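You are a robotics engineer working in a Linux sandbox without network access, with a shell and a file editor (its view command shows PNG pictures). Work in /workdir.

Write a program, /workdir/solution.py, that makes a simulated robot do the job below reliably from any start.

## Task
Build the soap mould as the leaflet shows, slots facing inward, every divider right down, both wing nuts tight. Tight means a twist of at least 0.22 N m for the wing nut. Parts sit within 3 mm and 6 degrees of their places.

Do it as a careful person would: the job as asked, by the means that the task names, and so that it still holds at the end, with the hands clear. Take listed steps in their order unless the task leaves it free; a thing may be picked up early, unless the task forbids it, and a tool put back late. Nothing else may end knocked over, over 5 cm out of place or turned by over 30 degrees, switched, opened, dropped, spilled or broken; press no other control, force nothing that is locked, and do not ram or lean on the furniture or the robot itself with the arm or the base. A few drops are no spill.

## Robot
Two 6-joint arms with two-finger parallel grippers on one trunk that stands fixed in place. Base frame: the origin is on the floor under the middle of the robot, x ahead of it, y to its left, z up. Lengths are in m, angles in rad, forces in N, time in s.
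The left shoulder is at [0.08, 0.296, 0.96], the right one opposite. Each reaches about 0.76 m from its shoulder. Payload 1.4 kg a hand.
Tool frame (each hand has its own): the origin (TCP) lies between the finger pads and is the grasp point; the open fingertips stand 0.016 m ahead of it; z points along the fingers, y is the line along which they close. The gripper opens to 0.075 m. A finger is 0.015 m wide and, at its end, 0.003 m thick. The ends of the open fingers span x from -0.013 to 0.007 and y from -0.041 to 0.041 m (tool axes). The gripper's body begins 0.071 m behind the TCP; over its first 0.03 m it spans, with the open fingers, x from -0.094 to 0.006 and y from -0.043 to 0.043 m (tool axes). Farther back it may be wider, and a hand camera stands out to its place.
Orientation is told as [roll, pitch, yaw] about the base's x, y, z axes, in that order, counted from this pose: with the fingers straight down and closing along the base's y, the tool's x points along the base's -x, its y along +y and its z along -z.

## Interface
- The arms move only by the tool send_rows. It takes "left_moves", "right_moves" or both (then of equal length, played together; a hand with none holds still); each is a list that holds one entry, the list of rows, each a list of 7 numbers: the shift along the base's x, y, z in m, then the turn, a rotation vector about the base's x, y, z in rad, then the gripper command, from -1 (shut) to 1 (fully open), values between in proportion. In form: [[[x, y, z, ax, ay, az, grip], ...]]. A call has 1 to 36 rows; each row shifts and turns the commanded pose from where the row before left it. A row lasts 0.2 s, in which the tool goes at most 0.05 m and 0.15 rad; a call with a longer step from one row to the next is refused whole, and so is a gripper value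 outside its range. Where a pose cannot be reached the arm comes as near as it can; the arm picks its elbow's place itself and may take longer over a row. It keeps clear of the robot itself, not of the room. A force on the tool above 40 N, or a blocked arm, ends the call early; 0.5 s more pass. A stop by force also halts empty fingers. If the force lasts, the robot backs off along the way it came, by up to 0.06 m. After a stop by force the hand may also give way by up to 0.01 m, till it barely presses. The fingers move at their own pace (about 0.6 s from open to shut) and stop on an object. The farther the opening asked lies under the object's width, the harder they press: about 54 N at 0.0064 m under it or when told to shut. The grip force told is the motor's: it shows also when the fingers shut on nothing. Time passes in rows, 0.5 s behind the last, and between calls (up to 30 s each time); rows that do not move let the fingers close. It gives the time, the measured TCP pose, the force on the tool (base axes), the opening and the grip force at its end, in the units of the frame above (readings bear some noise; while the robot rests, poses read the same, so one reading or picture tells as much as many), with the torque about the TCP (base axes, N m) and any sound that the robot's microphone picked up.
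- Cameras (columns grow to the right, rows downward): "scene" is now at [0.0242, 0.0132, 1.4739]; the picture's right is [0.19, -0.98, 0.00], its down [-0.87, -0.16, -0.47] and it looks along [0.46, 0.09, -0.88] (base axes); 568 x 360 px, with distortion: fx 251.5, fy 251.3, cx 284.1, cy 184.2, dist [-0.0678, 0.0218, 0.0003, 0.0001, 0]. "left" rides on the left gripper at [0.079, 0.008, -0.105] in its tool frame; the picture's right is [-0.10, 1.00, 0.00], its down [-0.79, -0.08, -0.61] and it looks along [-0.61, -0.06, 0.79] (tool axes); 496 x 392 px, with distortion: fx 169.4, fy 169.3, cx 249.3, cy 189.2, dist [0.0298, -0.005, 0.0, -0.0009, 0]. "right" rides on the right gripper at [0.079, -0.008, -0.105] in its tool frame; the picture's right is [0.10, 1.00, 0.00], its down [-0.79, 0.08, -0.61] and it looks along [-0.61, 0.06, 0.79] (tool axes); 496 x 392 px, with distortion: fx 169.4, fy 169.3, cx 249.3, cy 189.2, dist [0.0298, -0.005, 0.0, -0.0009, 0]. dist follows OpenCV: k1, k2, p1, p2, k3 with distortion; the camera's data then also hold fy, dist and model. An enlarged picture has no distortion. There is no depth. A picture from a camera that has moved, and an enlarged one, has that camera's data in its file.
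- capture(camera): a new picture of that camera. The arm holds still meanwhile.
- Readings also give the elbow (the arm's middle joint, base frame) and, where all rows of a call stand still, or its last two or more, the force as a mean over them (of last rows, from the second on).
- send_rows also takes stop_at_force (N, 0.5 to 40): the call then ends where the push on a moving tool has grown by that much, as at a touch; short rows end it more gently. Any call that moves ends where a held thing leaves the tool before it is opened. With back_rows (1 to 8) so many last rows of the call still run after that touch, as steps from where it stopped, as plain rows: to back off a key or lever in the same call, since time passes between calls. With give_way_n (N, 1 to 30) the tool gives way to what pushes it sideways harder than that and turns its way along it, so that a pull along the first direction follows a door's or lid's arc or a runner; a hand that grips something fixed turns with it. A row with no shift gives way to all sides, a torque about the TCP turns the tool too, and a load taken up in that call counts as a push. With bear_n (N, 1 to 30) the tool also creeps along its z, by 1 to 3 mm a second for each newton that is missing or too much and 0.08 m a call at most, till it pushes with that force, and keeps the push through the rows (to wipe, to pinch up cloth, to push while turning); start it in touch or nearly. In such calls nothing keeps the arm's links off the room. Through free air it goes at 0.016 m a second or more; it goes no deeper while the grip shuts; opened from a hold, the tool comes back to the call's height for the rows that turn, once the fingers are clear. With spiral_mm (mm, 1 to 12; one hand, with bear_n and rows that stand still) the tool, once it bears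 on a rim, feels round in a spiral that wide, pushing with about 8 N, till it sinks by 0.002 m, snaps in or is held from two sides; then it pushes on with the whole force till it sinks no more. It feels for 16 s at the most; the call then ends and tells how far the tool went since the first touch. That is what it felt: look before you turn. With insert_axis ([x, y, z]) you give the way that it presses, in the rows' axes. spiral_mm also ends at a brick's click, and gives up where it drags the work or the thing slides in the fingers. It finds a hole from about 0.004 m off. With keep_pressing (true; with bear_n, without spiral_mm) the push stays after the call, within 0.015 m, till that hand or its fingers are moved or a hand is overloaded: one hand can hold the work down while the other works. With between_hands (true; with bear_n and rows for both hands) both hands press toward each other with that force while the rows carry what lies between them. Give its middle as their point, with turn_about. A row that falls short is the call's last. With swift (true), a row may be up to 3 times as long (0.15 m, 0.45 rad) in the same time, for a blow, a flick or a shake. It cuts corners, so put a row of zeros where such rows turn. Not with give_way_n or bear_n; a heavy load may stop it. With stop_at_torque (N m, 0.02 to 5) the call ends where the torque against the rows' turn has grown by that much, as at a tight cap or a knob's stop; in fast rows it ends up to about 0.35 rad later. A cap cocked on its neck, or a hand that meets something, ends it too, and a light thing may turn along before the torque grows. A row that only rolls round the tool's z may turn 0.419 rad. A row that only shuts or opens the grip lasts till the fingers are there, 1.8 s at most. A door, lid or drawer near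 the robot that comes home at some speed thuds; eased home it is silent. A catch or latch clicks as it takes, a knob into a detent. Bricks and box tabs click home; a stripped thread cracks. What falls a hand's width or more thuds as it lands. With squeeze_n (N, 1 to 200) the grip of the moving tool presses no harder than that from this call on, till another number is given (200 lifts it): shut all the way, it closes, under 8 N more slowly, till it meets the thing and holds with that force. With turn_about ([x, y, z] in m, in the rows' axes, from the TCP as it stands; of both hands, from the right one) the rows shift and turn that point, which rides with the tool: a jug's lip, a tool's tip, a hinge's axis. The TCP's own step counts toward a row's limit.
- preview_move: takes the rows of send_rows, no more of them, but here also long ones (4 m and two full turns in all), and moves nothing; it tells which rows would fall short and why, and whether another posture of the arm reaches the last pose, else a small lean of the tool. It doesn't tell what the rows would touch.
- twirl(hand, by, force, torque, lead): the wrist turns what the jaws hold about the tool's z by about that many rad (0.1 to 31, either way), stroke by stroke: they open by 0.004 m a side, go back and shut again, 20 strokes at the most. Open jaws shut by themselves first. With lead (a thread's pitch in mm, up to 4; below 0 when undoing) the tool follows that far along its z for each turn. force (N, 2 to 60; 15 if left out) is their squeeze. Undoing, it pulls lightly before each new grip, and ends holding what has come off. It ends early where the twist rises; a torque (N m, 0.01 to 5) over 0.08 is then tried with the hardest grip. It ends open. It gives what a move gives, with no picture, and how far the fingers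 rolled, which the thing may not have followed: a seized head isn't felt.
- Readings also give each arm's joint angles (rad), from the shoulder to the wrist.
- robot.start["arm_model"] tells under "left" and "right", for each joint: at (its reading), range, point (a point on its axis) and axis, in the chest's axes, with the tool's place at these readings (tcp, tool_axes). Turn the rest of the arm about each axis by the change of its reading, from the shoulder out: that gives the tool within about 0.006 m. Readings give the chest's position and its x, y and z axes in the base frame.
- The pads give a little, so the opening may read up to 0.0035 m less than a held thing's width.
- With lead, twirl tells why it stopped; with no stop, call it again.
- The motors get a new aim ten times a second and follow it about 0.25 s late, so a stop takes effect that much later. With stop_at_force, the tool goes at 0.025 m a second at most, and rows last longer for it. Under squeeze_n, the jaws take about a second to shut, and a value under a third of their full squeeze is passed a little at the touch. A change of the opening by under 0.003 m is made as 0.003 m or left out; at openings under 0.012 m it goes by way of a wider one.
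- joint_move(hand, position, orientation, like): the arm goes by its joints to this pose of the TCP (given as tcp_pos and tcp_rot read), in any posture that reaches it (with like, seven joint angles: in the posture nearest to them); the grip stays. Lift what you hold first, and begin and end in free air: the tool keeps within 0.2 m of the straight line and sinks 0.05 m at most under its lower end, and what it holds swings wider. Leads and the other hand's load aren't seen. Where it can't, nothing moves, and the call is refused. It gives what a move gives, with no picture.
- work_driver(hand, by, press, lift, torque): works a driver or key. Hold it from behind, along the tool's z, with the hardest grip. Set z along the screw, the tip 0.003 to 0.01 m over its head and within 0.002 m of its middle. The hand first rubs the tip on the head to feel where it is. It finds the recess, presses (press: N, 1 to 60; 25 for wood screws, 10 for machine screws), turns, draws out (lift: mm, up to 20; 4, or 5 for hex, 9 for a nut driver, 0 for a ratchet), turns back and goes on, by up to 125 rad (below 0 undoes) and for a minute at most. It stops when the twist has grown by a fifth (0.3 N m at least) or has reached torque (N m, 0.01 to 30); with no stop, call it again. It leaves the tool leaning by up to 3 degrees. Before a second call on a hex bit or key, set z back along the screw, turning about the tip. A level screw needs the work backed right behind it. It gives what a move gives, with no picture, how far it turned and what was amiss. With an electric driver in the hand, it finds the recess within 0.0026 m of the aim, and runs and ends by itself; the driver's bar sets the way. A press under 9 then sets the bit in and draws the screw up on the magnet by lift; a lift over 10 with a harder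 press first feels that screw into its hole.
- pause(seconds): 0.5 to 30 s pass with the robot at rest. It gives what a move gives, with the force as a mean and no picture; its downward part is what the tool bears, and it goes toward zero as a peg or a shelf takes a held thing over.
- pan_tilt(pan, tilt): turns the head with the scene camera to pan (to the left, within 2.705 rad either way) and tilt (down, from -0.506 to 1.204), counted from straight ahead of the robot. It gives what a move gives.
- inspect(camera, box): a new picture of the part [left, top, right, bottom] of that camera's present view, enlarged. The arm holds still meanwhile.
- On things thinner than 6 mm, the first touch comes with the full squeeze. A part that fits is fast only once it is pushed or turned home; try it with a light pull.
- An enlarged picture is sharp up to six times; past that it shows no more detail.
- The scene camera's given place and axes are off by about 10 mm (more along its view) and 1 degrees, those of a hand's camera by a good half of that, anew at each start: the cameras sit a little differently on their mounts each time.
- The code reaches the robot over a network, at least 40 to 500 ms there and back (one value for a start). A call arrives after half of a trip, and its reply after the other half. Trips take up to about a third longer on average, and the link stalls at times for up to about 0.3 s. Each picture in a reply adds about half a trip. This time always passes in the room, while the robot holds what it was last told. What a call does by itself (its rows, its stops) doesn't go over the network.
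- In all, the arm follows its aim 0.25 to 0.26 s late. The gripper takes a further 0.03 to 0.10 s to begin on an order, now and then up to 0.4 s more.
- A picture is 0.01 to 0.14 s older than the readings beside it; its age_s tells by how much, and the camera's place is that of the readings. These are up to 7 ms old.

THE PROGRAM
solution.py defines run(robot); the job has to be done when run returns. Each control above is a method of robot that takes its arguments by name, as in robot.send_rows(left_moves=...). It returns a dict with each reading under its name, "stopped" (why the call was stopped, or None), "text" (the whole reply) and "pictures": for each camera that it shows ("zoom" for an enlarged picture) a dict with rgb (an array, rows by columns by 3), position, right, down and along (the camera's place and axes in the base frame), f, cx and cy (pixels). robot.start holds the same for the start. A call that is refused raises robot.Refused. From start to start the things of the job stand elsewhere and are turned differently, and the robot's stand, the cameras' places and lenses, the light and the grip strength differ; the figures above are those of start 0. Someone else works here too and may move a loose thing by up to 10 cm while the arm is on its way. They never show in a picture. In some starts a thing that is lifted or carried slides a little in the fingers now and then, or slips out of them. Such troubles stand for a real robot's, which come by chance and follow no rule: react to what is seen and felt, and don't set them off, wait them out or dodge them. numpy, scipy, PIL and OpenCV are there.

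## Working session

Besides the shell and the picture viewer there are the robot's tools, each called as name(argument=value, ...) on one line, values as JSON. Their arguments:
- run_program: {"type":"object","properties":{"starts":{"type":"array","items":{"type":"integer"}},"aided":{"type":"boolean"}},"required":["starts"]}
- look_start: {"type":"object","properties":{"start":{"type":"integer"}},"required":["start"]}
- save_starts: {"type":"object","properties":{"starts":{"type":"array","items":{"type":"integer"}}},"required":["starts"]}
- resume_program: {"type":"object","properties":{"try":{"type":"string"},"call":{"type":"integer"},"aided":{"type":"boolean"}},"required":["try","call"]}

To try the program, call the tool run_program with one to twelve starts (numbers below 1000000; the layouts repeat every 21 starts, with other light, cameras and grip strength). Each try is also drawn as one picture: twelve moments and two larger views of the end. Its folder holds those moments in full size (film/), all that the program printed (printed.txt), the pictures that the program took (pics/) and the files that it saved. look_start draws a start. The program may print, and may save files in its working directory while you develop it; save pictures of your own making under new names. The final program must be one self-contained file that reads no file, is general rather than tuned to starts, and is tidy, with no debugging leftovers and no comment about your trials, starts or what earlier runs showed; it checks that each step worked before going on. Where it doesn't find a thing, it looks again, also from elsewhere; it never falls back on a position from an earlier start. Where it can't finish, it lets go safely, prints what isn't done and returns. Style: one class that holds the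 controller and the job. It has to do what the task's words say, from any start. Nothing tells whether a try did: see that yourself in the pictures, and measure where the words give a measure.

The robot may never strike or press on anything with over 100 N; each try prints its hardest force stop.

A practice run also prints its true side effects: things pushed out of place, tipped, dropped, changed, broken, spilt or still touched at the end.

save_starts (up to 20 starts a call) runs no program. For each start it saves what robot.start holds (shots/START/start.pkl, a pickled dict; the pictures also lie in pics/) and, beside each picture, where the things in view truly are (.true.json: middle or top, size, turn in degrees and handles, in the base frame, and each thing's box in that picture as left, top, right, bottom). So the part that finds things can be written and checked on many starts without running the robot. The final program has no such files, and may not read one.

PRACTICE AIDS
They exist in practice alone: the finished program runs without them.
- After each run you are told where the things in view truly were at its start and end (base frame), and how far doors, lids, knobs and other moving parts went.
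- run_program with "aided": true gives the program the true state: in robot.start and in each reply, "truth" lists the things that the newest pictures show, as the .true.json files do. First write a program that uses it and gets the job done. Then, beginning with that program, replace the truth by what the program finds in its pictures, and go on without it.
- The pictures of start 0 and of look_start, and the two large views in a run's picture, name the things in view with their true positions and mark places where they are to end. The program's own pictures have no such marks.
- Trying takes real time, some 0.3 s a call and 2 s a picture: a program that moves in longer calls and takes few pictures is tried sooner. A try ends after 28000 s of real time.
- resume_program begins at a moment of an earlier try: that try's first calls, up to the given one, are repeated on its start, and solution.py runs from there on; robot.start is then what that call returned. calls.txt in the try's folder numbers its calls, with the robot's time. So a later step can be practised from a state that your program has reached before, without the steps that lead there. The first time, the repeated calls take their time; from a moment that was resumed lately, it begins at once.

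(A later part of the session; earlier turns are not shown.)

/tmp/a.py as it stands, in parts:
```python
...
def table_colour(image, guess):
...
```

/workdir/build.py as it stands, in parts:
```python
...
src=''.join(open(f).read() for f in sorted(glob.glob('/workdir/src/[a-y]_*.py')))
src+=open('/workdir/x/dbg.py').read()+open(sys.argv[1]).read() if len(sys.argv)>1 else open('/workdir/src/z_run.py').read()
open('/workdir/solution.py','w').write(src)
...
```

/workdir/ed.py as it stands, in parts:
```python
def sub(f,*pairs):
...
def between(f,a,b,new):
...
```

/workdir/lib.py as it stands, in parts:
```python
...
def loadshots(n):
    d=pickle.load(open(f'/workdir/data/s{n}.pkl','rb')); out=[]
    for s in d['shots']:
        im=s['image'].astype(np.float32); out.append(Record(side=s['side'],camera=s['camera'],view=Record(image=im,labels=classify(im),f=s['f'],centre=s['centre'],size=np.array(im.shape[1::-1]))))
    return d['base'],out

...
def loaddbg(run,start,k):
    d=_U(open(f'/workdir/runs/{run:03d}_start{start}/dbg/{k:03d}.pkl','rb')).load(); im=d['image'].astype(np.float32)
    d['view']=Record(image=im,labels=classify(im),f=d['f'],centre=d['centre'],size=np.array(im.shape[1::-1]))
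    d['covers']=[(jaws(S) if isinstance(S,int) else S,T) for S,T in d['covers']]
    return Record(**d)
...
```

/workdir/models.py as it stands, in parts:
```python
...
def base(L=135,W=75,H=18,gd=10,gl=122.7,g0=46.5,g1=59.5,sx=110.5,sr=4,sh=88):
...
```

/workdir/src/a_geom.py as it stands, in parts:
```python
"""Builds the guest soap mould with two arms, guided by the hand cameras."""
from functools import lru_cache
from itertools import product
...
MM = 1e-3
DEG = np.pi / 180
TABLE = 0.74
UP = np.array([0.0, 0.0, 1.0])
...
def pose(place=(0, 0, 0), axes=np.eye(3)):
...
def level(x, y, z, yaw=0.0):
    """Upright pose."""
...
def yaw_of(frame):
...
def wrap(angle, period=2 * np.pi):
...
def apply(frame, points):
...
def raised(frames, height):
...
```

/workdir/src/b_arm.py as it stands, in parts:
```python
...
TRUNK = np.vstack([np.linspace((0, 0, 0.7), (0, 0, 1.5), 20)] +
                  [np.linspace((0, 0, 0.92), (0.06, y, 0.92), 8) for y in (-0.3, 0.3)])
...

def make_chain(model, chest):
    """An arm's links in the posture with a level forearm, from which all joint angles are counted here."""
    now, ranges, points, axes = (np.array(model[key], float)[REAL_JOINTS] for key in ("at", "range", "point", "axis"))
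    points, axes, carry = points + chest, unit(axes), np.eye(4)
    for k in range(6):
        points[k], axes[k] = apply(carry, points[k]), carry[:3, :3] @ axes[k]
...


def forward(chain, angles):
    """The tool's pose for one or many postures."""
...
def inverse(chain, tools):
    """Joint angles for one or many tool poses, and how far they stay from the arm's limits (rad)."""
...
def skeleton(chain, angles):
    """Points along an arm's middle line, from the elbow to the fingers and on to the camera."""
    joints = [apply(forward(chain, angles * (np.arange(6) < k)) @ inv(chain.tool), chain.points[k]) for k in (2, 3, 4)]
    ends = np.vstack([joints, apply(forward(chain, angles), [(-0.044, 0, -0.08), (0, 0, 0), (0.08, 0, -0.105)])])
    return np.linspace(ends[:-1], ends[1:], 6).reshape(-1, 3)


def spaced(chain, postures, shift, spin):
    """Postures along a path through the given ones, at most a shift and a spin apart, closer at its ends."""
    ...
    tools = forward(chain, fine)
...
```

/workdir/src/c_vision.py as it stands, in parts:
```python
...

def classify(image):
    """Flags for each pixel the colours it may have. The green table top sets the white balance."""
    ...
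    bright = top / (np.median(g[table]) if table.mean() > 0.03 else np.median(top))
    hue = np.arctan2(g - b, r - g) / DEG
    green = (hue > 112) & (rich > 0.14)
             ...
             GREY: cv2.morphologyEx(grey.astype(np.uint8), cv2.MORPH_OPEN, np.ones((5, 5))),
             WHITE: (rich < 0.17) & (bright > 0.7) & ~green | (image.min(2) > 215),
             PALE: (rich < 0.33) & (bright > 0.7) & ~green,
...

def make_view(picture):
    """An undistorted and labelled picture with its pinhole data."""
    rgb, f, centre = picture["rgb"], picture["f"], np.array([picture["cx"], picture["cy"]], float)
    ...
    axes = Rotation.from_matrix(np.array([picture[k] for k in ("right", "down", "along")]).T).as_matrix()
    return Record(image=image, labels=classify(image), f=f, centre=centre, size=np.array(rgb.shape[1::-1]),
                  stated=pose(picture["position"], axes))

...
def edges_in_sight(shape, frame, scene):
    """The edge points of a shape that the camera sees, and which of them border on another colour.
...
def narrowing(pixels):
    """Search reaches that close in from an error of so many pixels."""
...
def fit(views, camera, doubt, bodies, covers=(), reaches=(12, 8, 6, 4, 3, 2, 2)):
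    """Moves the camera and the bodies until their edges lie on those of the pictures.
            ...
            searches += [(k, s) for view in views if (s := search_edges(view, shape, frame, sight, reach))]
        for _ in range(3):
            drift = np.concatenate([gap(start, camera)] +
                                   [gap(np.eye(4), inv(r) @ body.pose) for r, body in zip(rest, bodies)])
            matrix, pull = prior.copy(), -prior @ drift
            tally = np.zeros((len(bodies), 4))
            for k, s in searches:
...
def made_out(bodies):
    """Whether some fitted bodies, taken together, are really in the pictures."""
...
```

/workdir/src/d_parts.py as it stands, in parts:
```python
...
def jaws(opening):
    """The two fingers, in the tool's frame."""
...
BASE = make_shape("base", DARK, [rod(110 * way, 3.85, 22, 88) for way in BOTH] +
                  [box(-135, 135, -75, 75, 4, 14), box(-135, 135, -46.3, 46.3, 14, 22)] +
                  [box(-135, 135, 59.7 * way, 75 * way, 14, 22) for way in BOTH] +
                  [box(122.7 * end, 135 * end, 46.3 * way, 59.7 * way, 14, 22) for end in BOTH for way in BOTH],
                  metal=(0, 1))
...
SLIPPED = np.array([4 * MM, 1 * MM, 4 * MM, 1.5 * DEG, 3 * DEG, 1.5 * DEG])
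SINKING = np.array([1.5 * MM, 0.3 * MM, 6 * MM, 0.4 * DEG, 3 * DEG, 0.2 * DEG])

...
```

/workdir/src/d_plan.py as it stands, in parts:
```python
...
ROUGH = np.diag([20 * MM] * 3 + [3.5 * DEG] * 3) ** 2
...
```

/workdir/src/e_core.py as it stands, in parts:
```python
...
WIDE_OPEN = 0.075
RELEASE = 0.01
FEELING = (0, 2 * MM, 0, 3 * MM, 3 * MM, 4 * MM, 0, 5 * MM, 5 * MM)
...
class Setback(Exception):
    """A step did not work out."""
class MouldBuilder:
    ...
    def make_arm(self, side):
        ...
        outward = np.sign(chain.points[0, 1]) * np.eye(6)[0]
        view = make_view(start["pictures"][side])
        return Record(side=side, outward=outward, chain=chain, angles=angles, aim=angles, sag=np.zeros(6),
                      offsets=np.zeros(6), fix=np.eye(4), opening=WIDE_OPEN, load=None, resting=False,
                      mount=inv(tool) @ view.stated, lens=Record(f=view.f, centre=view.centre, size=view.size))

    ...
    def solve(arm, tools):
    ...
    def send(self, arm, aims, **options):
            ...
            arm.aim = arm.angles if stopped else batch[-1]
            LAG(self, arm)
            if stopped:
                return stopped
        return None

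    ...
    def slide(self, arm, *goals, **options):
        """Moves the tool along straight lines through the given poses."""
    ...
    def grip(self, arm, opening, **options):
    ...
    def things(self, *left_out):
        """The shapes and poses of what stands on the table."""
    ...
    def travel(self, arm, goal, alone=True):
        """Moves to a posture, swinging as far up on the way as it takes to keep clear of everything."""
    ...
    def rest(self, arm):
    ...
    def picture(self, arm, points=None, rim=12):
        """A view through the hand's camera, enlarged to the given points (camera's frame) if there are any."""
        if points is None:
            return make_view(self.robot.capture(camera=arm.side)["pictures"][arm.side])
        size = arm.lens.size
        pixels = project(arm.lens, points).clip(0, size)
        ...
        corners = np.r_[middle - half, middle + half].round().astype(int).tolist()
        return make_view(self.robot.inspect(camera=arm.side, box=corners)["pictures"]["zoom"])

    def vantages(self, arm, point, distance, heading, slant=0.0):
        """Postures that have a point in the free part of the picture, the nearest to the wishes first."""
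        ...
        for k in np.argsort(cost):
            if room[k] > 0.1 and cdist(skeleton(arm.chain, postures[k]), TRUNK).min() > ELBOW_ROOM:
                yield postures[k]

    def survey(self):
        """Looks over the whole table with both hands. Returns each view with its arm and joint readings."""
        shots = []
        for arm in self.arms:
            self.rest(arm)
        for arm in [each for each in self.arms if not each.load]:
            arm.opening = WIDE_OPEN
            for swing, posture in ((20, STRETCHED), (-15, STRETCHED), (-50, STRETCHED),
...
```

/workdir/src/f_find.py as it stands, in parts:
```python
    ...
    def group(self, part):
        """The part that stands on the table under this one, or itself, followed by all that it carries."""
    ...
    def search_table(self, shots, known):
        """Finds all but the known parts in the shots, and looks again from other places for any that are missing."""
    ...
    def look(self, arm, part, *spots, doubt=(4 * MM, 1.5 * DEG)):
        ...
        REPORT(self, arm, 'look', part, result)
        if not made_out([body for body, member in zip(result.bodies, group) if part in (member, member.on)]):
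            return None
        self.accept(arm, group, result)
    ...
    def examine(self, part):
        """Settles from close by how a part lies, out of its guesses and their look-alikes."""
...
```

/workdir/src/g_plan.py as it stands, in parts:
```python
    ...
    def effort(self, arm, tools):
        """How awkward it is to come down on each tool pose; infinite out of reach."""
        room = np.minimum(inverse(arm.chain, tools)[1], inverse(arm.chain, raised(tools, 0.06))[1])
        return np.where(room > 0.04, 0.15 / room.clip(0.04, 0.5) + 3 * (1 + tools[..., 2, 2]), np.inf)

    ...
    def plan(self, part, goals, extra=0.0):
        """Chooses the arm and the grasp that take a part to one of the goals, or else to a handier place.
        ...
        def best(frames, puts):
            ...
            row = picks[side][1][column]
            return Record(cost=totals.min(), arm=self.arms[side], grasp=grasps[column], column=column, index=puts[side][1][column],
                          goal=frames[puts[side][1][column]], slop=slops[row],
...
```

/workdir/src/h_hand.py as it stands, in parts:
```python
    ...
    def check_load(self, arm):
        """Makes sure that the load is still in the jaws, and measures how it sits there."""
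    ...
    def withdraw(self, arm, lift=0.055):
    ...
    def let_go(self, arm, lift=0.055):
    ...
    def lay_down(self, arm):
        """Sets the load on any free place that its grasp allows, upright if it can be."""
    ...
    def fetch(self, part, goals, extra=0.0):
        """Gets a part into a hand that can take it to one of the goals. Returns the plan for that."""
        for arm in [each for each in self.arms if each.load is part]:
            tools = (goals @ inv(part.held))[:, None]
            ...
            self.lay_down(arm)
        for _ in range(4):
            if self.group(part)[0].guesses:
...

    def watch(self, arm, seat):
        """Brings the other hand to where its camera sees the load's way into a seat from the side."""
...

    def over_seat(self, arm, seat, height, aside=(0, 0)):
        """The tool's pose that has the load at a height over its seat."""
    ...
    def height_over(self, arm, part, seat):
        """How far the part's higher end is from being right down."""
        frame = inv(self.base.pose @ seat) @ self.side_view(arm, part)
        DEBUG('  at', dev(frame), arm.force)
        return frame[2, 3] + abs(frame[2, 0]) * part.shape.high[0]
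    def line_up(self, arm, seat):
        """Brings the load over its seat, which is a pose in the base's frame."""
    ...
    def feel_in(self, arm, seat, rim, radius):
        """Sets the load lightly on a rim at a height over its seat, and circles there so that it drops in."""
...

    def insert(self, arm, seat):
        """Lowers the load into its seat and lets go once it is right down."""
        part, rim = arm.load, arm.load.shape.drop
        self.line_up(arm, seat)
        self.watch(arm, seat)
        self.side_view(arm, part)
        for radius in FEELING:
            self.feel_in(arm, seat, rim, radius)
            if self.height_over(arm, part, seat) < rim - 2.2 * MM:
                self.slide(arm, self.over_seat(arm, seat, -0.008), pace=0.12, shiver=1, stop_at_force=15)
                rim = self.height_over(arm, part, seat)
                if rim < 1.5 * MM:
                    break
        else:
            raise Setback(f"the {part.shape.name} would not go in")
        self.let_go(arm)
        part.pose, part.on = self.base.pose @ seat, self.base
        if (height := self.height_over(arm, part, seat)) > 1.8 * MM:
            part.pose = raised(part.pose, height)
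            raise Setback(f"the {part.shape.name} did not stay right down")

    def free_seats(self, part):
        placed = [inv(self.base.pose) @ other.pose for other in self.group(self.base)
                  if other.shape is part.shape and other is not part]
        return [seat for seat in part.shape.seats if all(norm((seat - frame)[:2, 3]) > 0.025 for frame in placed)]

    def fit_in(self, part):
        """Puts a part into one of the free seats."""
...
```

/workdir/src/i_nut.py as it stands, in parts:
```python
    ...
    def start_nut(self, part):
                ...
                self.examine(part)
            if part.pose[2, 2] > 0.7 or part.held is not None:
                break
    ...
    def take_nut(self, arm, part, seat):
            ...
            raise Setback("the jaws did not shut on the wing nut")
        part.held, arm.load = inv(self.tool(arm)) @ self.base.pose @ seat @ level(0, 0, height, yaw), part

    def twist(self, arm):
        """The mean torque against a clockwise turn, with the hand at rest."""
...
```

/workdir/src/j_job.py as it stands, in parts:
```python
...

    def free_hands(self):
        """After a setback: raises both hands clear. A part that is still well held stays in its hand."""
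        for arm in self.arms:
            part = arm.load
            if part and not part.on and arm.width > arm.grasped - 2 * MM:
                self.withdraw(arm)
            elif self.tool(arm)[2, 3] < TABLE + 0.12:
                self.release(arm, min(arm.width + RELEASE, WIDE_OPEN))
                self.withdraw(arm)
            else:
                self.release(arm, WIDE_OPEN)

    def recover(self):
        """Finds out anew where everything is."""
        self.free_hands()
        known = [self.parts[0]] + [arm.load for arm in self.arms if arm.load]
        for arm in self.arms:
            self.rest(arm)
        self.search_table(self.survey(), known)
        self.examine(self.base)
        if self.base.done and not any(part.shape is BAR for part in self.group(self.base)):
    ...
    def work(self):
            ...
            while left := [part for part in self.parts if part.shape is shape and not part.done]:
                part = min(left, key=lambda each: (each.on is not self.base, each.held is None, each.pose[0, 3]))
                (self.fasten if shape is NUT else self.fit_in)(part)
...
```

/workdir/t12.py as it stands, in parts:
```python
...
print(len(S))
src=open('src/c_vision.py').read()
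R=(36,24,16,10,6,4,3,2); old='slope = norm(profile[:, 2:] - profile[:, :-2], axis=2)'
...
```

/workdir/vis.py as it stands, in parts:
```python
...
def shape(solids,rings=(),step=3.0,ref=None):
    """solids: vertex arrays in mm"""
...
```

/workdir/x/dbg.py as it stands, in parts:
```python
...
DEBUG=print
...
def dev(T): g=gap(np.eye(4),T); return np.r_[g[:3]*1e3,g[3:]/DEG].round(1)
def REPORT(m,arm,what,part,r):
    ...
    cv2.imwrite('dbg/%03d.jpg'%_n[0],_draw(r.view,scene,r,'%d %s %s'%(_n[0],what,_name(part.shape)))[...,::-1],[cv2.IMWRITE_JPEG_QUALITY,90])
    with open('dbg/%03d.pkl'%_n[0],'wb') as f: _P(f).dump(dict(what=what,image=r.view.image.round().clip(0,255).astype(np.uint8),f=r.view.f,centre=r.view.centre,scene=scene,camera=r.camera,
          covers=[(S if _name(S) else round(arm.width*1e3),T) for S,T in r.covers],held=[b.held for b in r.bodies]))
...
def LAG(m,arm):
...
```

```bash
cd /workdir && sed -n 18,62p src/h_hand.py; python3 s.py 34
```

```text
        miss = gap(self.tool(arm), part.pose @ tool)
        DEBUG('  approach miss', dev(inv(part.pose @ tool) @ self.tool(arm)), arm.force)
        if norm(miss[:3]) > 6 * MM + sink:
            raise Setback(f"the jaws did not get round the {part.shape.name}")

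    def pick(self, plan, part):
        arm, grasp = plan.arm, plan.grasp
        self.approach(arm, part, plan.approach, WIDE_OPEN if max(map(abs, plan.slop)) > 20 else grasp.opening,
                      grasp.sink)
        self.grip(arm, 0, squeeze_n=20 if grasp.sink else 200)
        DEBUG('  width', arm.width, grasp.width)
        if abs(arm.width - grasp.width + 1 * MM) > 2.8 * MM:
            raise Setback(f"the jaws did not shut on the {part.shape.name}")
        miss = gap(np.eye(4), inv(self.tool(arm)) @ part.pose @ plan.approach) * (1, 0, 1, 0, 1, 0)
        part.held, part.on, arm.load = pose(miss[:3], turn(miss[3:])) @ inv(grasp.tool), None, part
        arm.grasped, part.grasp, part.chances = arm.width, plan.column, 1
        self.slide(arm, raised(self.tool(arm), 0.02), raised(self.tool(arm), 0.06), pace=0.35)
        self.check_load(arm)

    def check_load(self, arm):
        """Makes sure that the load is still in the jaws, and measures how it sits there."""
        part = arm.load
        if arm.width > arm.grasped - 2 * MM:
            body = Record(shape=part.shape, pose=inv(arm.mount) @ part.held, held=True, slack=SLIPPED)
            view = self.picture(arm, apply(body.pose, part.shape.at))
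            covers = [(jaws(round(arm.width / MM)), inv(arm.mount))]
            result = fit([view], np.eye(4), ROUGH, [body], covers, narrowing(0.04 * view.f))
            result.view, result.covers, result.bodies, result.shift, result.fix = view, covers, [body], np.eye(4), np.eye(4); REPORT(self, arm, 'load', part, result)
            if made_out([body]):
                part.held = arm.mount @ body.pose
            return
        raise Setback(f"the {part.shape.name} slipped out of the jaws")

    def release(self, arm, opening):
        """Takes the strain off the arm and opens the jaws."""
        self.glide(arm, self.posture(arm))
        if arm.load:
            arm.load.pose, arm.load.held, arm.load = self.tool(arm) @ arm.load.held, None, None
        self.grip(arm, opening)

    def withdraw(self, arm, lift=0.055):
        here = self.tool(arm)
        self.slide(arm, raised(here, 0.02), pace=0.25, shiver=0.7)
        self.slide(arm, raised(here, lift), pace=0.6)

034_start1 s69:0p0t b200:3p0t5d ls232:1p1t ls263:1p1t se298:1p1t 
    Setback: the short end would not go in. 
      in fit_in > insert call 393 t 816.7
     t393:1p9t s414:0p0t 
    Setback: the short end would not go in. 
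      in fit_in > insert call 493 t 1040.1
     t493:0p9t s514:0p0t 
    Setback: the short end would not go in. 
      in fit_in > insert call 622 t 1318.2
     t622:1p9t 
    gave up
034_start2 s68:0p0t b167:2p0t4d ls200:1p1t ls234:1p1t se266:1p1t se314:2p1t ld347:1p1t 
    Setback: the cross divider is no longer in its place. 
      in fit_in > fetch > pick > approach call 352 t 594.9
     t352:1p0t s388:0p0t 
    Setback: the cross divider is no longer in its place. 
      in fit_in > fetch > pick > approach call 396 t 655.0
     t396:1p0t s432:0p0t 
    Setback: the cross divider is no longer in its place. 
      in fit_in > fetch > pick > approach call 437 t 709.8
     t437:1p0t 
    gave up
034_start3 s69:0p0t b204:2p0t7d ls237:1p1t ls275:1p1t se307:1p1t 
    Setback: the short end would not go in. 
      in fit_in > insert call 405 t 650.4
     t405:1p9t s427:0p0t 
    Setback: the short end cannot be made out over the base. 
      in fit_in > insert > height_over > side_view call 442 t 707.1
     t442:0p1t s464:0p0t 
    Setback: the short end did not stay as it was set down. 
      in fit_in > fetch > lay_down > put_down call 474 t 757.6
     t474:0p0t 
    gave up
034_start4 s67:0p0t b266:5p0t7d ls296:1p1t ls330:1p1t 
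    Setback: the short end slipped out of the jaws. 
      in fit_in > fetch > pick > check_load call 340 t 596.3
     t340:1p0t s376:0p0t se406:1p1t se445:1p2t 
    Setback: the long divider did not stay right down. 
      in fit_in > insert call 478 t 826.3
     t478:1p1t s514:0p0t ld542:1p1t cd576:1p1t cd608:1p1t cd638:1p1t cb681:1p2t 
    Setback: the left arm was stopped on its way (stopped in row 8 (left hand): the held thing left the tool; the commanded pose is now the measured one). 
      in fit_in > fetch > put_down > travel call 697 t 1209.4
     t697:1p0t 
    gave up
034_start5 s69:0p0t 
    Setback: the jaws did not get round the wing nut. 
      in bring_base > set_aside > fetch > pick > approach call 123 t 204.0
     t123:3p0t s159:0p0t 
    Setback: the right arm was stopped on its way (out of reach). 
      in bring_base > set_aside > fetch > pick > approach > travel call 163 t 262.6
     t163:1p0t s199:0p0t 
    Setback: the right arm was stopped on its way (out of reach). 
      in bring_base > set_aside > fetch > pick > approach > travel call 203 t 321.2
     t203:1p0t 
    gave up
034_start6 s69:0p0t b269:5p0t7d ls319:1p3t 
    Setback: the long side would not go in. 
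      in fit_in > insert call 444 t 733.2
     t444:2p9t s466:0p0t 
    Setback: the long side cannot be made out over the base. 
      in fit_in > insert > height_over > side_view call 481 t 794.9
     t481:0p1t s503:0p0t 
    Setback: the long side did not stay as it was set down. 
      in fit_in > fetch > lay_down > put_down call 512 t 848.1
     t512:0p0t 
    gave up
034_start7 s68:0p0t b179:2p0t5d 
    Setback: the base is no longer in its place. 
      in fit_in > insert > feel_in > sight_seat call 201 t 315.0
     t201:1p0t s222:0p0t b222:0p0t 
    Setback: the base is no longer in its place. 
      in fit_in > insert > feel_in > sight_seat call 232 t 366.7
     t232:0p0t s253:0p0t 
    Setback: the base is no longer in its place. 
      in fit_in > insert > feel_in > sight_seat call 283 t 445.5
     t283:1p0t 
    gave up
034_start8 s68:0p0t b211:4p0t4d ls242:1p1t 
    Setback: the long side did not stay right down. 
      in fit_in > insert call 318 t 511.5
     t318:1p6t s354:0p0t ls392:1p2t se434:1p2t se495:2p2t 
    Setback: the long divider did not stay right down. 
      in fit_in > insert call 525 t 827.1
     t525:1p1t s561:0p0t 
    Setback: the long divider did not stay right down. 
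      in fit_in > insert call 590 t 915.2
     t590:1p1t 
    gave up
```

```bash
cd /workdir && for s in 1 3 6; do echo == $s; grep -E "^  (at|from|watch)|Setback|saved" runs/034_start$s/printed.txt | awk '/saved (base|long side|short end)/{buf=""} {buf=buf"\n"$0} /Setback/{print buf; exit}' | cut -c1-150 | head -24; done
```

```text
== 1

== saved short end call 298 t 602.4
  watch [62. 45.] [ 0.26 -0.46  0.97] [ 0.31  0.1  -0.27  0.   -0.35  0.23]
  from [-0.5 -0.3 41.7 -0.1  0.   0. ]
  at [ 0.5  0.6 30.9 -0.1 -0.2  0.1] [-1.8  2.6 -1. ]
  at [ 0.1 -1.3  1.6 -0.1  0.5 -0.2] [-2.1  2.2  1.9]
  from [ 0.2  0.7  3.7  0.  -0.  -0.1]
  at [ 0.4 -0.5  1.7  0.3 -0.3 -0. ] [ 0.4 -0.2  3.3]
  from [-0.2  0.5  2.9 -0.   0.   0.1]
  at [-1.6 -0.2  1.4  0.3 -0.2 -0.2] [ 0.3 -0.9  3.9]
  from [-1.3  0.2  2.   0.1  0.2 -0.2]
  at [ 0.5  0.1  0.5  0.4  0.1 -0. ] [ 1.2 -2.6  4. ]
  from [-0.3  0.2  3.7 -0.   0.   0.1]
  at [ 0.7 -0.   0.6  0.2  0.   0. ] [-0.1 -0.3  2.5]
  from [-0.2 -0.   4.3 -0.  -0.1 -0. ]
  at [ 0.6 -0.1  0.8  0.1 -0.2 -0.1] [-1.  -0.7  2.9]
  from [ 0.2 -0.   2.8 -0.  -0.1  0.1]
  at [ 0.6  0.1  0.7  0.2 -0.1 -0. ] [-1.3  2.9  2.1]
  from [-0.2  0.2  3.8  0.1  0.  -0.1]
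  at [ 0.7 -0.2  0.8 -0.  -0.1 -0.1] [ 0.2 -2.   2. ]
  from [ 0.2  0.4  3.8  0.2  0.1 -0. ]
  at [-1.6 -0.5  1.   0.1 -0.2 -0.1] [-0.5  1.5  4. ]
Setback: the short end would not go in.
== 3

== saved short end call 307 t 476.7
  watch [62. 45. 60.] [ 0.22 -0.39  0.97] [-0.25  0.12 -0.44  0.25 -0.51  0.22]
  from [ 0.8  2.4 40.9  0.1  0.2  0.1]
  at [ 0.2  0.1 32.3  0.1 -0.1  0.2] [ 1.9 -4.4 -0.4]
  at [ 0.6 -0.5  1.3  0.5 -0.4 -0. ] [ 0.6 -1.   2.3]
  from [ 0.5  0.4  4.5 -0.  -0.2  0.1]
  at [ 0.8 -0.3  1.1  0.5 -0.5 -0.1] [-0.6  0.4  4.6]
  from [-0.   1.1  2.   0.2  0.2  0. ]
  at [ 1.3  0.8  0.1  0.5 -0.5  0. ] [-1.  -1.1  3.9]
  from [-0.7  0.2  2.6 -0.   0.1 -0. ]
  at [ 1.1  1.1 -0.5 -0.   0.1  0.1] [-0.5 -1.9  3.6]
  from [-0.7 -0.1  3.  -0.2 -0.1  0. ]
  at [ 0.5  0.4  0.5  0.7 -0.1 -0.1] [-1.2 -0.4  3.7]
  from [-0.3  0.2  2.9  0.1  0.2 -0.1]
  at [ 1.1  0.7 -0.2  0.2 -0.1  0. ] [-1.4  0.6  3.3]
  from [ 0.2 -0.3  3.6  0.1  0.   0.1]
  at [ 0.4  0.3  0.6  0.2 -0.1  0.1] [-2.6  2.1  2.8]
  from [0.2 0.3 3.7 0.1 0.1 0.2]
  at [0.5 0.6 0.4 0.3 0.  0.1] [-2.3 -0.6  3.8]
  from [-0.3  0.6  2.7  0.1  0.1 -0. ]
  at [ 0.9  0.9 -0.2  0.1 -0.1 -0. ] [-1.4  1.4  3.1]
Setback: the short end would not go in.
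== 6

== saved long side call 319 t 509.5
  watch [109. 111.  86. 141. 108. 193.  72.  97. 250. 107. 139.] [ 0.37 -0.31  0.96] [-0.21 -0.31 -0.49  0.56 -0.29  0.14]
  from [-0.2 -0.5  8.8 -0.1  0.  -0.1]
  at [-0.7 -0.1  2.1  0.1  0.7  0.1] [ 4.3 -3.8 -1.6]
  at [-1.7  0.1  2.2  0.6  0.9  0.1] [-1.7 -1.3  3.2]
  from [-0.3  0.3  6.1  0.1 -0.1 -0. ]
  at [-1.1  0.5  3.3  0.8  0.5 -0. ] [ 0.5 -1.3  4.1]
  from [ 0.6  0.2  6.1  0.2 -0.1 -0.1]
  at [-1.1  0.6  5.4  0.6  1.2 -0.1] [-5.1  1.9  4.4]
  from [-0.9  0.5  8.3  0.2  0.1  0.1]
  at [-0.7  0.6  4.7  0.8  1.7 -0.1] [ 0.3 -0.5  6. ]
  from [-0.2  0.3  8.8  0.2  0.1  0.1]
  at [ 0.   0.2  4.9  0.1  1.6 -0.1] [-1.2 -0.7  8. ]
  from [ 0.4  1.   7.5  0.1 -0.   0.1]
  at [ 0.9  0.1  4.4 -0.2  1.2 -0.1] [-2.5  1.7 11.4]
  from [ 0.3  0.5  6.2 -0.  -0.   0.1]
  at [-0.3  0.6  5.   0.4  1.7 -0.2] [-2.  -0.2  9.9]
  from [ 0.6  0.4  7.   0.3  0.2 -0. ]
  at [ 1.6  0.1  4.3 -0.4  1.8 -0.1] [0.6 0.7 9.9]
  from [ 0.9  0.7  6.8  0.2 -0.   0. ]
  at [ 1.8  0.2  5.3 -0.3  1.5 -0.2] [ 0.6  1.1 12. ]
Setback: the long side would not go in.
```

```bash
cd /workdir && for s in 2 4 8; do echo == $s; grep -E "^  (at|watch)|Setback|saved" runs/034_start$s/printed.txt | cut -c1-130 | sed 's/watch \[[^]]*\]/watch/' | head -52; done
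```

```text
== 2
== saved stock call 68 t 92.5
== saved base call 167 t 280.7
  watch [ 0.3  -0.32  0.95] [-0.15 -0.07 -0.31  0.3  -0.24  0.23]
  at [ 1.  -0.8 -0.2  0.1 -0.   0. ] [ 2.8 -0.6  0.5]
  at [ 0.8 -0.8 -0.5 -0.3 -0.1 -0.1] [ 2.2 -1.4  3.5]
  at [-0.2 -0.1 -0.4 -0.1  0.1 -0.1] [-0.2  0.5 -0.2]
== saved long side call 200 t 335.3
  watch [ 0.34 -0.33  0.95] [-0.11 -0.15  0.11 -0.29 -0.37  0.47]
  at [ 1.3  0.4  0.8  0.6 -0.1  0.1] [ 0.5  0.1 -0.3]
  at [ 0.8 -0.1  0.3  0.2 -0.2  0.2] [ 2.3 -4.1  3.1]
  at [-0.1 -0.2 -0.2  0.  -0.1  0.2] [-0.7  0.2 -1. ]
== saved long side call 234 t 395.2
  watch [ 0.4  -0.24  0.97] [-0.36 -0.11 -0.03  0.44 -0.49  0.18]
  at [ 0.3 -0.  32.5 -0.4  0.3  0. ] [-0.3 -0.4  0. ]
  at [ 0.8  0.2 -0.2  0.  -0.  -0.1] [0.5 0.6 3.2]
  at [ 0.6  0.  -1.1 -0.1  0.2  0. ] [ 0.6  0.2 -0.5]
== saved short end call 266 t 446.9
  watch [ 0.21 -0.4   0.97] [-0.18  0.62 -0.46 -0.01 -0.36  0.28]
  at [-0.9  0.7 27.3  0.3 -0.1  0. ] [-1.6  2.7 -0.5]
  at [ 0.1 -0.   0.6  0.2  0.1 -0.2] [-0.5 -0.9  3.6]
  at [ 0.3  0.  -0.1  0.   0.1  0. ] [-3.9  6.5 -1.5]
== saved short end call 314 t 531.6
  watch [0.21 0.27 1.02] [ 0.25  0.72 -0.77  0.32  0.34 -0.2 ]
  at [ 0.1  0.  29.7 -0.1 -0.   0. ] [0.7 1.6 0.3]
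  at [-0.1  1.1 -0.6  0.5 -0.1 -0.1] [-0.6 -0.5  3. ]
  at [-2.4  0.2  1.4  0.  -0.2  0. ] [-0.3  0.1 -1.1]
== saved long divider call 347 t 585.8
Setback: the cross divider is no longer in its place.
== saved trouble call 352 t 594.9
== saved stock call 388 t 642.9
Setback: the cross divider is no longer in its place.
== saved trouble call 396 t 655.0
== saved stock call 432 t 702.4
Setback: the cross divider is no longer in its place.
== saved trouble call 437 t 709.8
== 4
== saved stock call 67 t 98.7
== saved base call 266 t 455.9
  watch [ 0.37 -0.24  0.95] [-0.04 -0.52  0.33 -0.25 -0.15  0.66]
  at [-0.   0.2  0.3  0.3 -0.1  0.1] [ 1.5 -2.1  1.2]
  at [-0.3  0.2 -0.1  0.2 -0.1  0.1] [ 0.8 -0.5  5.5]
  at [-1.4  0.1 -0.3  0.   0.   0. ] [-0.3 -0.7 -2.2]
== saved long side call 296 t 512.1
  watch [ 0.21 -0.29  1.  ] [ 0.15  0.08 -0.36 -0.02 -0.5   0.49]
  at [ 1.1 -0.4 -0.4 -0.4  0.3  0.1] [-1.8  2.  -1.2]
  at [ 1.  -0.6 -1.1 -0.1 -0.   0.1] [-5.2  5.1  1.9]
  at [-0.3 -0.  -0.2 -0.1  0.  -0. ] [-3.1  1.9 -2.8]
== saved long side call 330 t 572.2
Setback: the short end slipped out of the jaws.
== saved trouble call 340 t 596.3
== saved stock call 376 t 645.5
  watch [ 0.35 -0.16  0.97] [-0.14  0.13 -0.38  0.19 -0.19 -0.64]
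  at [ 0.7 -0.1 30.5 -0.3 -0.1 -0.1] [-0.6  0.3 -1.2]
  at [ 1.6 -0.3 -0.3 -0.  -0.4  0. ] [-3.6  0.8  4.4]
  at [ 1.6  0.  -0.  -0.1 -0.3 -0. ] [-1.5  1.2 -2.2]
== saved short end call 406 t 696.1
  watch [ 0.27 -0.33  0.97] [ 0.37  0.34 -0.11 -0.23 -0.44  0.17]
  at [-0.5 -0.5 40.5 -0.1  0.2 -0.4] [-0.7 -1.   6.2]
  at [ 0.2 -0.4 30.4  0.3 -0.4 -0.3] [ 0.8 -1.  -0.5]
  at [ 0.6 -0.3 -0.1 -0.2 -0.1  0.1] [-1.1  0.9  5.6]
  at [ 0.7  0.  -0.4 -0.  -0.1  0. ] [ 0.   0.7 -1.4]
== saved short end call 445 t 764.1
  watch [0.31 0.41 0.97] [ 0.33 -0.33 -0.07 -0.36  0.26 -0.53]
  at [ 0.2 -0.4 32.7  0.1  0.2 -0.1] [-1.4 -2.  -0.7]
  at [-0.8 -1.2 -0.  -0.5  0.  -0.1] [0.5 1.3 3.1]
  at [ 0.1 -0.1  2.  -0.1 -0.3  0. ] [-2.4 -2.4 -1.6]
Setback: the long divider did not stay right down.
== saved trouble call 478 t 826.3
== saved stock call 514 t 879.8
  watch [ 0.23 -0.23  0.97] [-0.04 -0.24  0.27 -0.3  -0.51  0.64]
  at [-0.4  0.4 31.8 -0.   0.3  0.1] [-1.1  0.3 -0.2]
  at [ 0.  -1.  -0.6 -0.5  0.2 -0. ] [-1.7  1.3  4.2]
  at [-1.8 -0.2  0.6 -0.   0.1  0. ] [ 0.  -0.1 -1.5]
== saved long divider call 542 t 923.5
  watch [0.33 0.37 0.98] [ 0.24 -0.36 -0.05  0.12  0.33 -0.48]
  at [ 0.1 -0.1 29.8 -0.1  0.2 -0.1] [ 0.4  0.5 -0.4]
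  at [ 0.5  0.7  0.8  0.3 -0.2  0. ] [-0.3  0.7  3.3]
  at [ 0.6  0.   0.3 -0.  -0.1  0. ] [-0.3 -0.6 -1.2]
== saved cross divider call 576 t 986.2
  watch [0.3  0.41 0.98] [ 0.27 -0.32  0.02 -0.06  0.02 -0.47]
  at [ 1.2  0.9 31.3  0.2 -0.  -0.2] [-2.6 -1.1 -0.6]
  at [ 0.  -0.6  0.3 -0.2 -0.   0. ] [-5.1 -7.9  2.1]
  at [-0.1 -0.  -0.2  0.  -0.   0. ] [-4.2 -5.8 -2.1]
== saved cross divider call 608 t 1048.5
  watch [0.19 0.42 0.98] [-0.14  0.04 -0.17 -0.05  0.25 -0.38]
  at [-1.1 -0.2 31.1 -0.1  0.2 -0.2] [-2.9 -2.6 -1. ]
  at [ 0.8  0.2  0.1  0.1 -0.3  0.1] [-4.1 -7.6  0.8]
  at [ 0.6  0.  -0.3 -0.1  0.  -0. ] [3.2 6.7 0.3]
== 8
== saved stock call 68 t 85.8
== saved base call 211 t 326.9
  watch [ 0.23 -0.26  0.95] [-0.06  0.39 -0.14 -0.06 -0.2   0.49]
  at [ 0.7 -0.4  0.3  0.1  0.1  0.1] [-3.7  1.3 -0.5]
  at [ 0.5 -0.7 -0.  -0.3 -0.  -0.1] [ 1.1 -1.4  2.8]
  at [-0.1 -0.1  0.2 -0.1  0.  -0.1] [-0.5  0.7 -1.2]
== saved long side call 242 t 378.8
  watch [ 0.35 -0.32  0.95] [-0.18 -0.46  0.28 -0.03 -0.33  0.48]
  at [ 0.5  0.4  5.4  0.1 -0.6  0.1] [-3.6  3.8  1.5]
  at [ 0.3 -0.2  1.   0.5 -0.1  0.1] [ 2.1 -2.1  0.4]
  at [ 0.6  0.   2.4  0.3 -1.3  0.2] [-0.5 -0.1  5.2]
  at [ 1.2 -0.   4.  -0.2 -1.5  0.2] [-0.2  1.4  2. ]
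  at [ 0.7 -0.   4.3 -0.5 -1.2 -0.1] [-1.2  3.   3.1]
  at [ 2.1  0.6  5.5  0.  -0.1 -0.1] [-0.8 -1.   1.8]
  at [ 2.   0.2  1.5  0.6 -0.   0.1] [-1.   0.8  4.5]
  at [ 1.6  0.4  1.   0.7 -0.2  0.2] [ 0.8 -0.8  5.3]
  at [-0.1 -0.   2.3 -0.1 -2.1  0. ] [ 1.  -1.3 -1.1]
Setback: the long side did not stay right down.
== saved trouble call 318 t 511.5
== saved stock call 354 t 561.1
  watch [ 0.35 -0.32  0.95] [-0.25 -0.1  -0.24  0.17 -0.31  0.11]
  at [-0.6  1.1  7.8  0.3 -0.3  0.4] [-2.4  2.4  4.4]
  at [-0.1 -0.7  0.6  0.2 -0.1  0.1] [-0.8  1.2  0.3]
  at [-0.5 -0.4 -0.1  0.2  0.   0.1] [ 1.7 -0.3  5.2]
  at [-0.2 -0.1 -0.1 -0.1 -0.1  0. ] [-1.7  3.  -1.1]
== saved long side call 392 t 614.8
  watch [ 0.2  -0.29  1.02] [-0.18 -0.07  0.05  0.28 -0.24  0.15]
  at [-3.8  1.2 42.2  0.2  1.8 -0.3] [1.2 0.  5.3]
  at [ 0.2 -0.3 30.1 -0.1 -0.4  0.1] [ 1.8 -0.1 -1.2]
  at [-0.2  1.5  1.1 -0.1  0.3 -0.2] [-0.6  0.1  6.1]
  at [-0.3  0.  -0.2 -0.1 -0.3 -0. ] [ 0.2  0.4 -0.9]
== saved short end call 434 t 680.1
  watch [ 0.23 -0.38  0.97] [-0.17  0.13 -0.06 -0.19 -0.32  0.81]
  at [ 2.7 -1.4 41.3 -0.3 -0.8  0.1] [0.7 1.2 4. ]
  at [ 0.1  0.3 31.1  0.4 -0.2 -0. ] [-0.7  2.8 -0.8]
  at [ 0.3 -1.   1.2  0.2 -0.  -0.1] [ 0.6 -1.2  2.9]
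  at [ 0.8 -0.  -0.3  0.1  0.1  0. ] [-3.5  5.6 -1.7]
== saved short end call 495 t 782.8
  watch [0.2  0.28 1.03] [ 0.47  0.46 -1.59  1.35  0.23  0.3 ]
  at [ 1.2 -0.8 28.6 -0.2 -0.4  0.1] [-4.3 -2.6 -0.4]
  at [ 0.   1.8 -0.3  0.5 -0.1 -0.2] [-1.5 -1.9  4.7]
  at [-1.7  0.2  1.8  0.2 -0.2  0. ] [-0.1 -0.5 -1.8]
Setback: the long divider did not stay right down.
== saved trouble call 525 t 827.1
== saved stock call 561 t 874.4
  watch [ 0.26 -0.4   1.02] [-0.05 -0.09  0.   -0.48 -0.18  0.68]
  at [ 0.1 -0.4 32.5 -0.2 -0.1  0. ] [0.5 1.6 0.4]
  at [ 1.5  1.5 -0.   0.6  0.2  0. ] [ 0.6 -0.6  3.3]
  at [ 1.   0.2  3.2  0.  -0.1 -0. ] [-0.4  1.3 -0.6]
Setback: the long divider did not stay right down.
== saved trouble call 590 t 915.2
```

```bash
cd /workdir && cat > /tmp/p.py <<'EOF'
from ed import *
# colour
between('c_vision.py','def classify(image):','    hue = np.arctan2','''def table_colour(image, guess):
    """The colour of the green table top in a picture, or the guess where too little of it shows."""
    r, g, b = np.moveaxis(image / guess, 2, 0)
    table = (r < 1.11 * g) & (b < 1.13 * g) & (g > 0.35)
    return np.median(image[table], 0) if table.mean() > 0.05 else guess


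def classify(image, table):
    """Flags for each pixel the colours it may have. The table's colour sets the white balance."""
    r, g, b = np.moveaxis((cv2.GaussianBlur(image, (0, 0), 0.6) + 2) / (table + 2) * (0.78, 1, 0.795), 2, 0)
    bright = np.maximum(np.maximum(r, g), b)
    rich = 1 - np.minimum(np.minimum(r, g), b) / bright
''')
sub('c_vision.py','(image.min(2) > 215)','(image.min(2) > 213)',
'def make_view(picture):\n    """An undistorted and labelled picture with its pinhole data."""',
'def make_view(picture, table):\n    """An undistorted and labelled picture with its pinhole data; table is a guess at the table\'s colour."""',
'''    return Record(image=image, labels=classify(image), f=f, centre=centre, size=np.array(rgb.shape[1::-1]),
                  stated=pose(picture["position"], axes))''',
'''    table = table_colour(image, table)
    return Record(image=image, table=table, labels=classify(image, table), f=f, centre=centre,
                  size=np.array(rgb.shape[1::-1]), stated=pose(picture["position"], axes))''')
sub('a_geom.py','UP = np','TABLE_GREEN = np.array([98.0, 115.0, 90.0])\nUP = np')
sub('e_core.py','make_view(start["pictures"][side])','make_view(start["pictures"][side], TABLE_GREEN)',
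'mount=inv(tool) @ view.stated, lens=Record(f=view.f, centre=view.centre, size=view.size))','mount=inv(tool) @ view.stated, lens=Record(f=view.f, centre=view.centre, size=view.size),\n                      table=view.table)',
'["pictures"][arm.side])\n','["pictures"][arm.side], arm.table)\n','["pictures"]["zoom"])','["pictures"]["zoom"], arm.table)',
'cdist(skeleton(arm.chain, postures[k]), TRUNK).min() > ELBOW_ROOM','off_trunk(skeleton(arm.chain, postures[k])).min() > TRUNK_ROOM',
'''            LAG(self, arm)
''','''            LAG(self, arm)
            if arm.load and arm.width < arm.grasped - 2 * MM:
                raise Setback(f"the {arm.load.shape.name} slipped out of the jaws")
''',
'''    def survey(self):
        """Looks over the whole table with both hands. Returns each view with its arm and joint readings."""
        shots = []
        for arm in self.arms:
            self.rest(arm)
        for arm in [each for each in self.arms if not each.load]:
''','''    def survey(self):
        """Looks over the whole table with both hands. Returns each view with its arm and joint readings."""
        shots = []
        for arm in self.arms:
            self.rest(arm)
        for arm in self.arms:
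''')
between('b_arm.py','TRUNK = ','\n\ndef make_chain','''HAND_LINE = np.array([(-0.044, 0, -0.08, 1), (0, 0, 0, 1), (0.08, 0, -0.105, 1)])
ELBOW_ROOM = 0.165
TRUNK_ROOM = 0.175
''')
sub('b_arm.py','apply(forward(chain, angles), [(-0.044, 0, -0.08), (0, 0, 0), (0.08, 0, -0.105)])])','HAND_LINE @ forward(chain, angles)[:3].T])',
'def spaced(','''def off_trunk(points):
    """How far each point is from the robot's column and shoulders."""
    x, y, z = np.moveaxis(points[..., :3], -1, 0)
    side = np.abs(y).clip(0, 0.3)
    return np.minimum(np.hypot(x, y), norm([x - 0.2 * side, np.abs(y) - side, z - 0.92], axis=0))


def spaced(''')
sub('g_plan.py','''        room = np.minimum(inverse(arm.chain, tools)[1], inverse(arm.chain, raised(tools, 0.06))[1])
        return np.where(room > 0.04, 0.15''','''        above = raised(tools, 0.06)
        room = np.minimum(inverse(arm.chain, tools)[1], inverse(arm.chain, above)[1])
        clear = np.minimum(off_trunk(tools @ HAND_LINE[2]), off_trunk(above @ HAND_LINE[2])) > TRUNK_ROOM
        return np.where((room > 0.04) & clear, 0.15''',
'grasp=grasps[column], column=column, index','grasp=grasps[column], index')
sub('f_find.py','''        if not made_out([body for body, member in zip(result.bodies, group) if part in (member, member.on)]):
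''','''        own = [body for body, member in zip(result.bodies, group) if part in (member, member.on)]
        if not (made_out(own) or made_out(result.bodies[:len(group)]) and own[0].match > 0.3):
''')
sub('h_hand.py','arm.grasped, part.grasp, part.chances = arm.width, plan.column, 1','arm.grasped = arm.width')
between('h_hand.py','    def check_load','    def release','''    def check_load(self, arm):
        """Measures how the load sits in the jaws."""
        part = arm.load
        body = Record(shape=part.shape, pose=inv(arm.mount) @ part.held, held=True, slack=SLIPPED)
        view = self.picture(arm, apply(body.pose, part.shape.at))
        covers = [(jaws(round(arm.width / MM)), inv(arm.mount))]
        result = fit([view], np.eye(4), ROUGH, [body], covers, narrowing(0.04 * view.f))
        result.view, result.covers, result.bodies, result.shift, result.fix = view, covers, [body], np.eye(4), np.eye(4); REPORT(self, arm, 'load', part, result)
        if made_out([body]):
            part.held = arm.mount @ body.pose

''')
between('h_hand.py','        for arm in [each for each in self.arms if each.load is part]:','        for _ in range(4):','')
between('h_hand.py','    def watch(','    def over_seat','''    def watch(self, arm, part, frame, tools):
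        """Brings an arm's camera to where it sees best how high a part is. The other hand keeps to the tool poses."""
        other = self.other(arm)
        point = apply(frame, part.shape.middle + UP * part.shape.drop / 2)
        radial = np.arctan2(*(point - arm.chain.points[0])[1::-1])
        heading = radial + wrap(yaw_of(frame) + np.pi / 2 - radial, np.pi) / 2
        hands = [self.hand(tool, other.width, other.load) for tool in tools]
        bones = np.vstack([skeleton(other.chain, self.solve(other, tool)[0]) for tool in tools])
        arm.fix, arm.opening, options = np.eye(4), WIDE_OPEN, []
        for posture in self.vantages(arm, point, 0.26, heading, 54 * DEG):
            tool = forward(arm.chain, posture)
            hand = self.hand(tool, WIDE_OPEN)
            if (cdist(skeleton(arm.chain, posture), bones).min() > ELBOW_ROOM
                    and self.room(hand, sum(hands, []), 0.05) >= 0.05 and self.room(hand, self.things()) >= 0.03):
                back = inv(tool @ arm.mount)
                scene = [(shape, back @ place) for shape, place in self.things() + hands[0] + hand[:1]]
                across = edges_in_sight(part.shape, back @ frame, scene)[1]
                options.append((np.square(across[:, 2]).sum() / norm(apply(back, point)), posture))
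                if len(options) == 30:
                    break
        if not options:
            raise Setback(f"there is no place to watch the {part.shape.name} from")
        self.travel(arm, max(options, key=lambda option: option[0])[1], alone=False)
        DEBUG('  watch', len(options), round(options[0][0]), round(max(o[0] for o in options)), self.camera(arm)[:3, 3])

    def side_view(self, arm, part):
        """Measures with an arm's camera how high and how level a part is over the base."""
        other, camera = self.other(arm), self.camera(arm)
        frame = self.tool(other) @ part.held if other.load else part.pose
        bodies = [self.body(each) for each in self.group(self.base) if each is not part]
        bodies.append(Record(shape=part.shape, pose=frame, held=False, slack=SINKING))
        hands = self.hand(self.tool(other), other.width) + self.hand(self.tool(arm), arm.width)[:1]
        covers = [(shape, inv(camera) @ place) for shape, place in hands]
        points = np.vstack([apply(frame, part.shape.corners), apply(self.base.pose, BASE.corners)])
        view = self.picture(arm, apply(inv(camera), points), 6)
        result = fit([view], camera, ROUGH / 9, bodies, covers, narrowing(0.04 * view.f))
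        result.view, result.covers, result.bodies, result.shift, result.fix = view, covers, bodies, np.eye(4), np.eye(4); REPORT(self, arm, 'side', part, result); DEBUG('   change', dev(inv(frame) @ bodies[-1].pose))
        if not made_out(bodies[:-1]) or bodies[-1].support < 20:
            raise Setback(f"the {part.shape.name} cannot be made out over the base")
        arm.fix = result.camera @ inv(camera) @ arm.fix
        if other.load:
            part.held = inv(self.tool(other)) @ bodies[-1].pose
        return bodies[-1].pose

''')
sub('h_hand.py',"DEBUG('  at', dev(frame), arm.force)","DEBUG('  at', dev(frame), self.other(arm).force)")
between('h_hand.py','    def insert(','    def free_seats','''    def insert(self, arm, seat):
        """Lowers the load into its seat and lets go once it is down."""
        part, rim, other = arm.load, arm.load.shape.drop, self.other(arm)
        self.line_up(arm, seat)
        self.watch(other, part, self.base.pose @ seat, [self.over_seat(arm, seat, height) for height in (0, 0.1)])
        self.side_view(other, part)
        for radius in FEELING:
            self.feel_in(arm, seat, rim, radius)
            height = self.height_over(other, part, seat)
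            if height < rim - 2.2 * MM:
                self.slide(arm, self.over_seat(arm, seat, -0.008), pace=0.12, shiver=1, stop_at_force=15)
                height = self.height_over(other, part, seat)
            if height < 3.3 * MM:
                break
            rim = min(height, part.shape.drop)
        else:
            raise Setback(f"the {part.shape.name} would not go in")
        self.let_go(arm)
        part.pose, part.on = self.base.pose @ seat, self.base
        if self.height_over(other, part, seat) > 1.8 * MM:
            self.rest(other)
            self.watch(arm, part, part.pose, [self.tool(other)])
            if (height := self.height_over(arm, part, seat)) > 2 * MM:
                part.pose = raised(part.pose, height)
                raise Setback(f"the {part.shape.name} did not stay right down")

''')
sub('d_parts.py','SINKING = np.array([1.5 * MM, 0.3 * MM, 6 * MM, 0.4 * DEG, 3 * DEG, 0.2 * DEG])','SINKING = np.array([1.5 * MM, 0.6 * MM, 4 * MM, 0.7 * DEG, 2 * DEG, 0.3 * DEG])')
sub('i_nut.py','if part.pose[2, 2] > 0.7 or part.held is not None:','if part.pose[2, 2] > 0.7:',
'''level(0, 0, height, yaw), part
''','''level(0, 0, height, yaw), part
        arm.grasped = arm.width
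''')
between('j_job.py','    def free_hands','        self.examine(self.base)','''    def free_hands(self):
        """Empties both hands and folds the arms. A part that is still well held is set down first."""
        for arm in self.arms:
            if arm.load and (arm.load.on or arm.width < arm.grasped - 2 * MM):
                self.drop_load(arm)
            if self.tool(arm)[2, 3] < TABLE + 0.12:
                if not arm.load:
                    self.release(arm, min(arm.width + RELEASE, WIDE_OPEN))
                self.withdraw(arm)
        for arm in self.arms:
            if arm.load:
                self.lay_down(arm)
        for arm in self.arms:
            self.rest(arm)

    def recover(self):
        """Finds out anew where everything is."""
        self.free_hands()
        self.search_table(self.survey(), self.parts[:1])
''')
sub('h_hand.py','''    def release(self, arm, opening):''','''    def drop_load(self, arm):
        """Notes that the load no longer moves with the hand."""
        if arm.load:
            arm.load.pose, arm.load.held, arm.load = self.tool(arm) @ arm.load.held, None, None

    def release(self, arm, opening):''',
'''        if arm.load:
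            arm.load.pose, arm.load.held, arm.load = self.tool(arm) @ arm.load.held, None, None
        self.grip(arm, opening)''','''        self.drop_load(arm)
        self.grip(arm, opening)''')
sub('j_job.py','(each.on is not self.base, each.held is None, each.pose[0, 3])','(each.on is not self.base, each.pose[0, 3])',
'''        self.free_hands()
        for arm in self.arms:
            if arm.load:
                self.lay_down(arm)
            self.rest(arm)
        left''','''        for _ in range(3):
            with suppress(Setback, self.robot.Refused):
                self.free_hands()
                break
        left''')
sub('a_geom.py','from functools','from contextlib import suppress\nfrom functools')
sub('/workdir/lib.py'[9:].join(['./','']),"labels=classify(im),f=s['f']","labels=classify(im,table_colour(im,TABLE_GREEN)),f=s['f']","labels=classify(im),f=d['f']","labels=classify(im,d.get('table',table_colour(im,TABLE_GREEN))),f=d['f']")
sub('x/dbg.py',"dict(what=what,","dict(what=what,table=r.view.table,","MAXT=3","MAXT=4")
EOF
PYTHONPATH=. python3 /tmp/p.py; sed -n '/def let_go/,/def put_down/p' src/h_hand.py; python3 build.py x/e9.py && python3 -c "import solution"
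```

```text
    def let_go(self, arm, lift=0.055):
        self.release(arm, min(arm.width + RELEASE, WIDE_OPEN))
        self.withdraw(arm, lift)

    def put_down(self, arm, frame):
```

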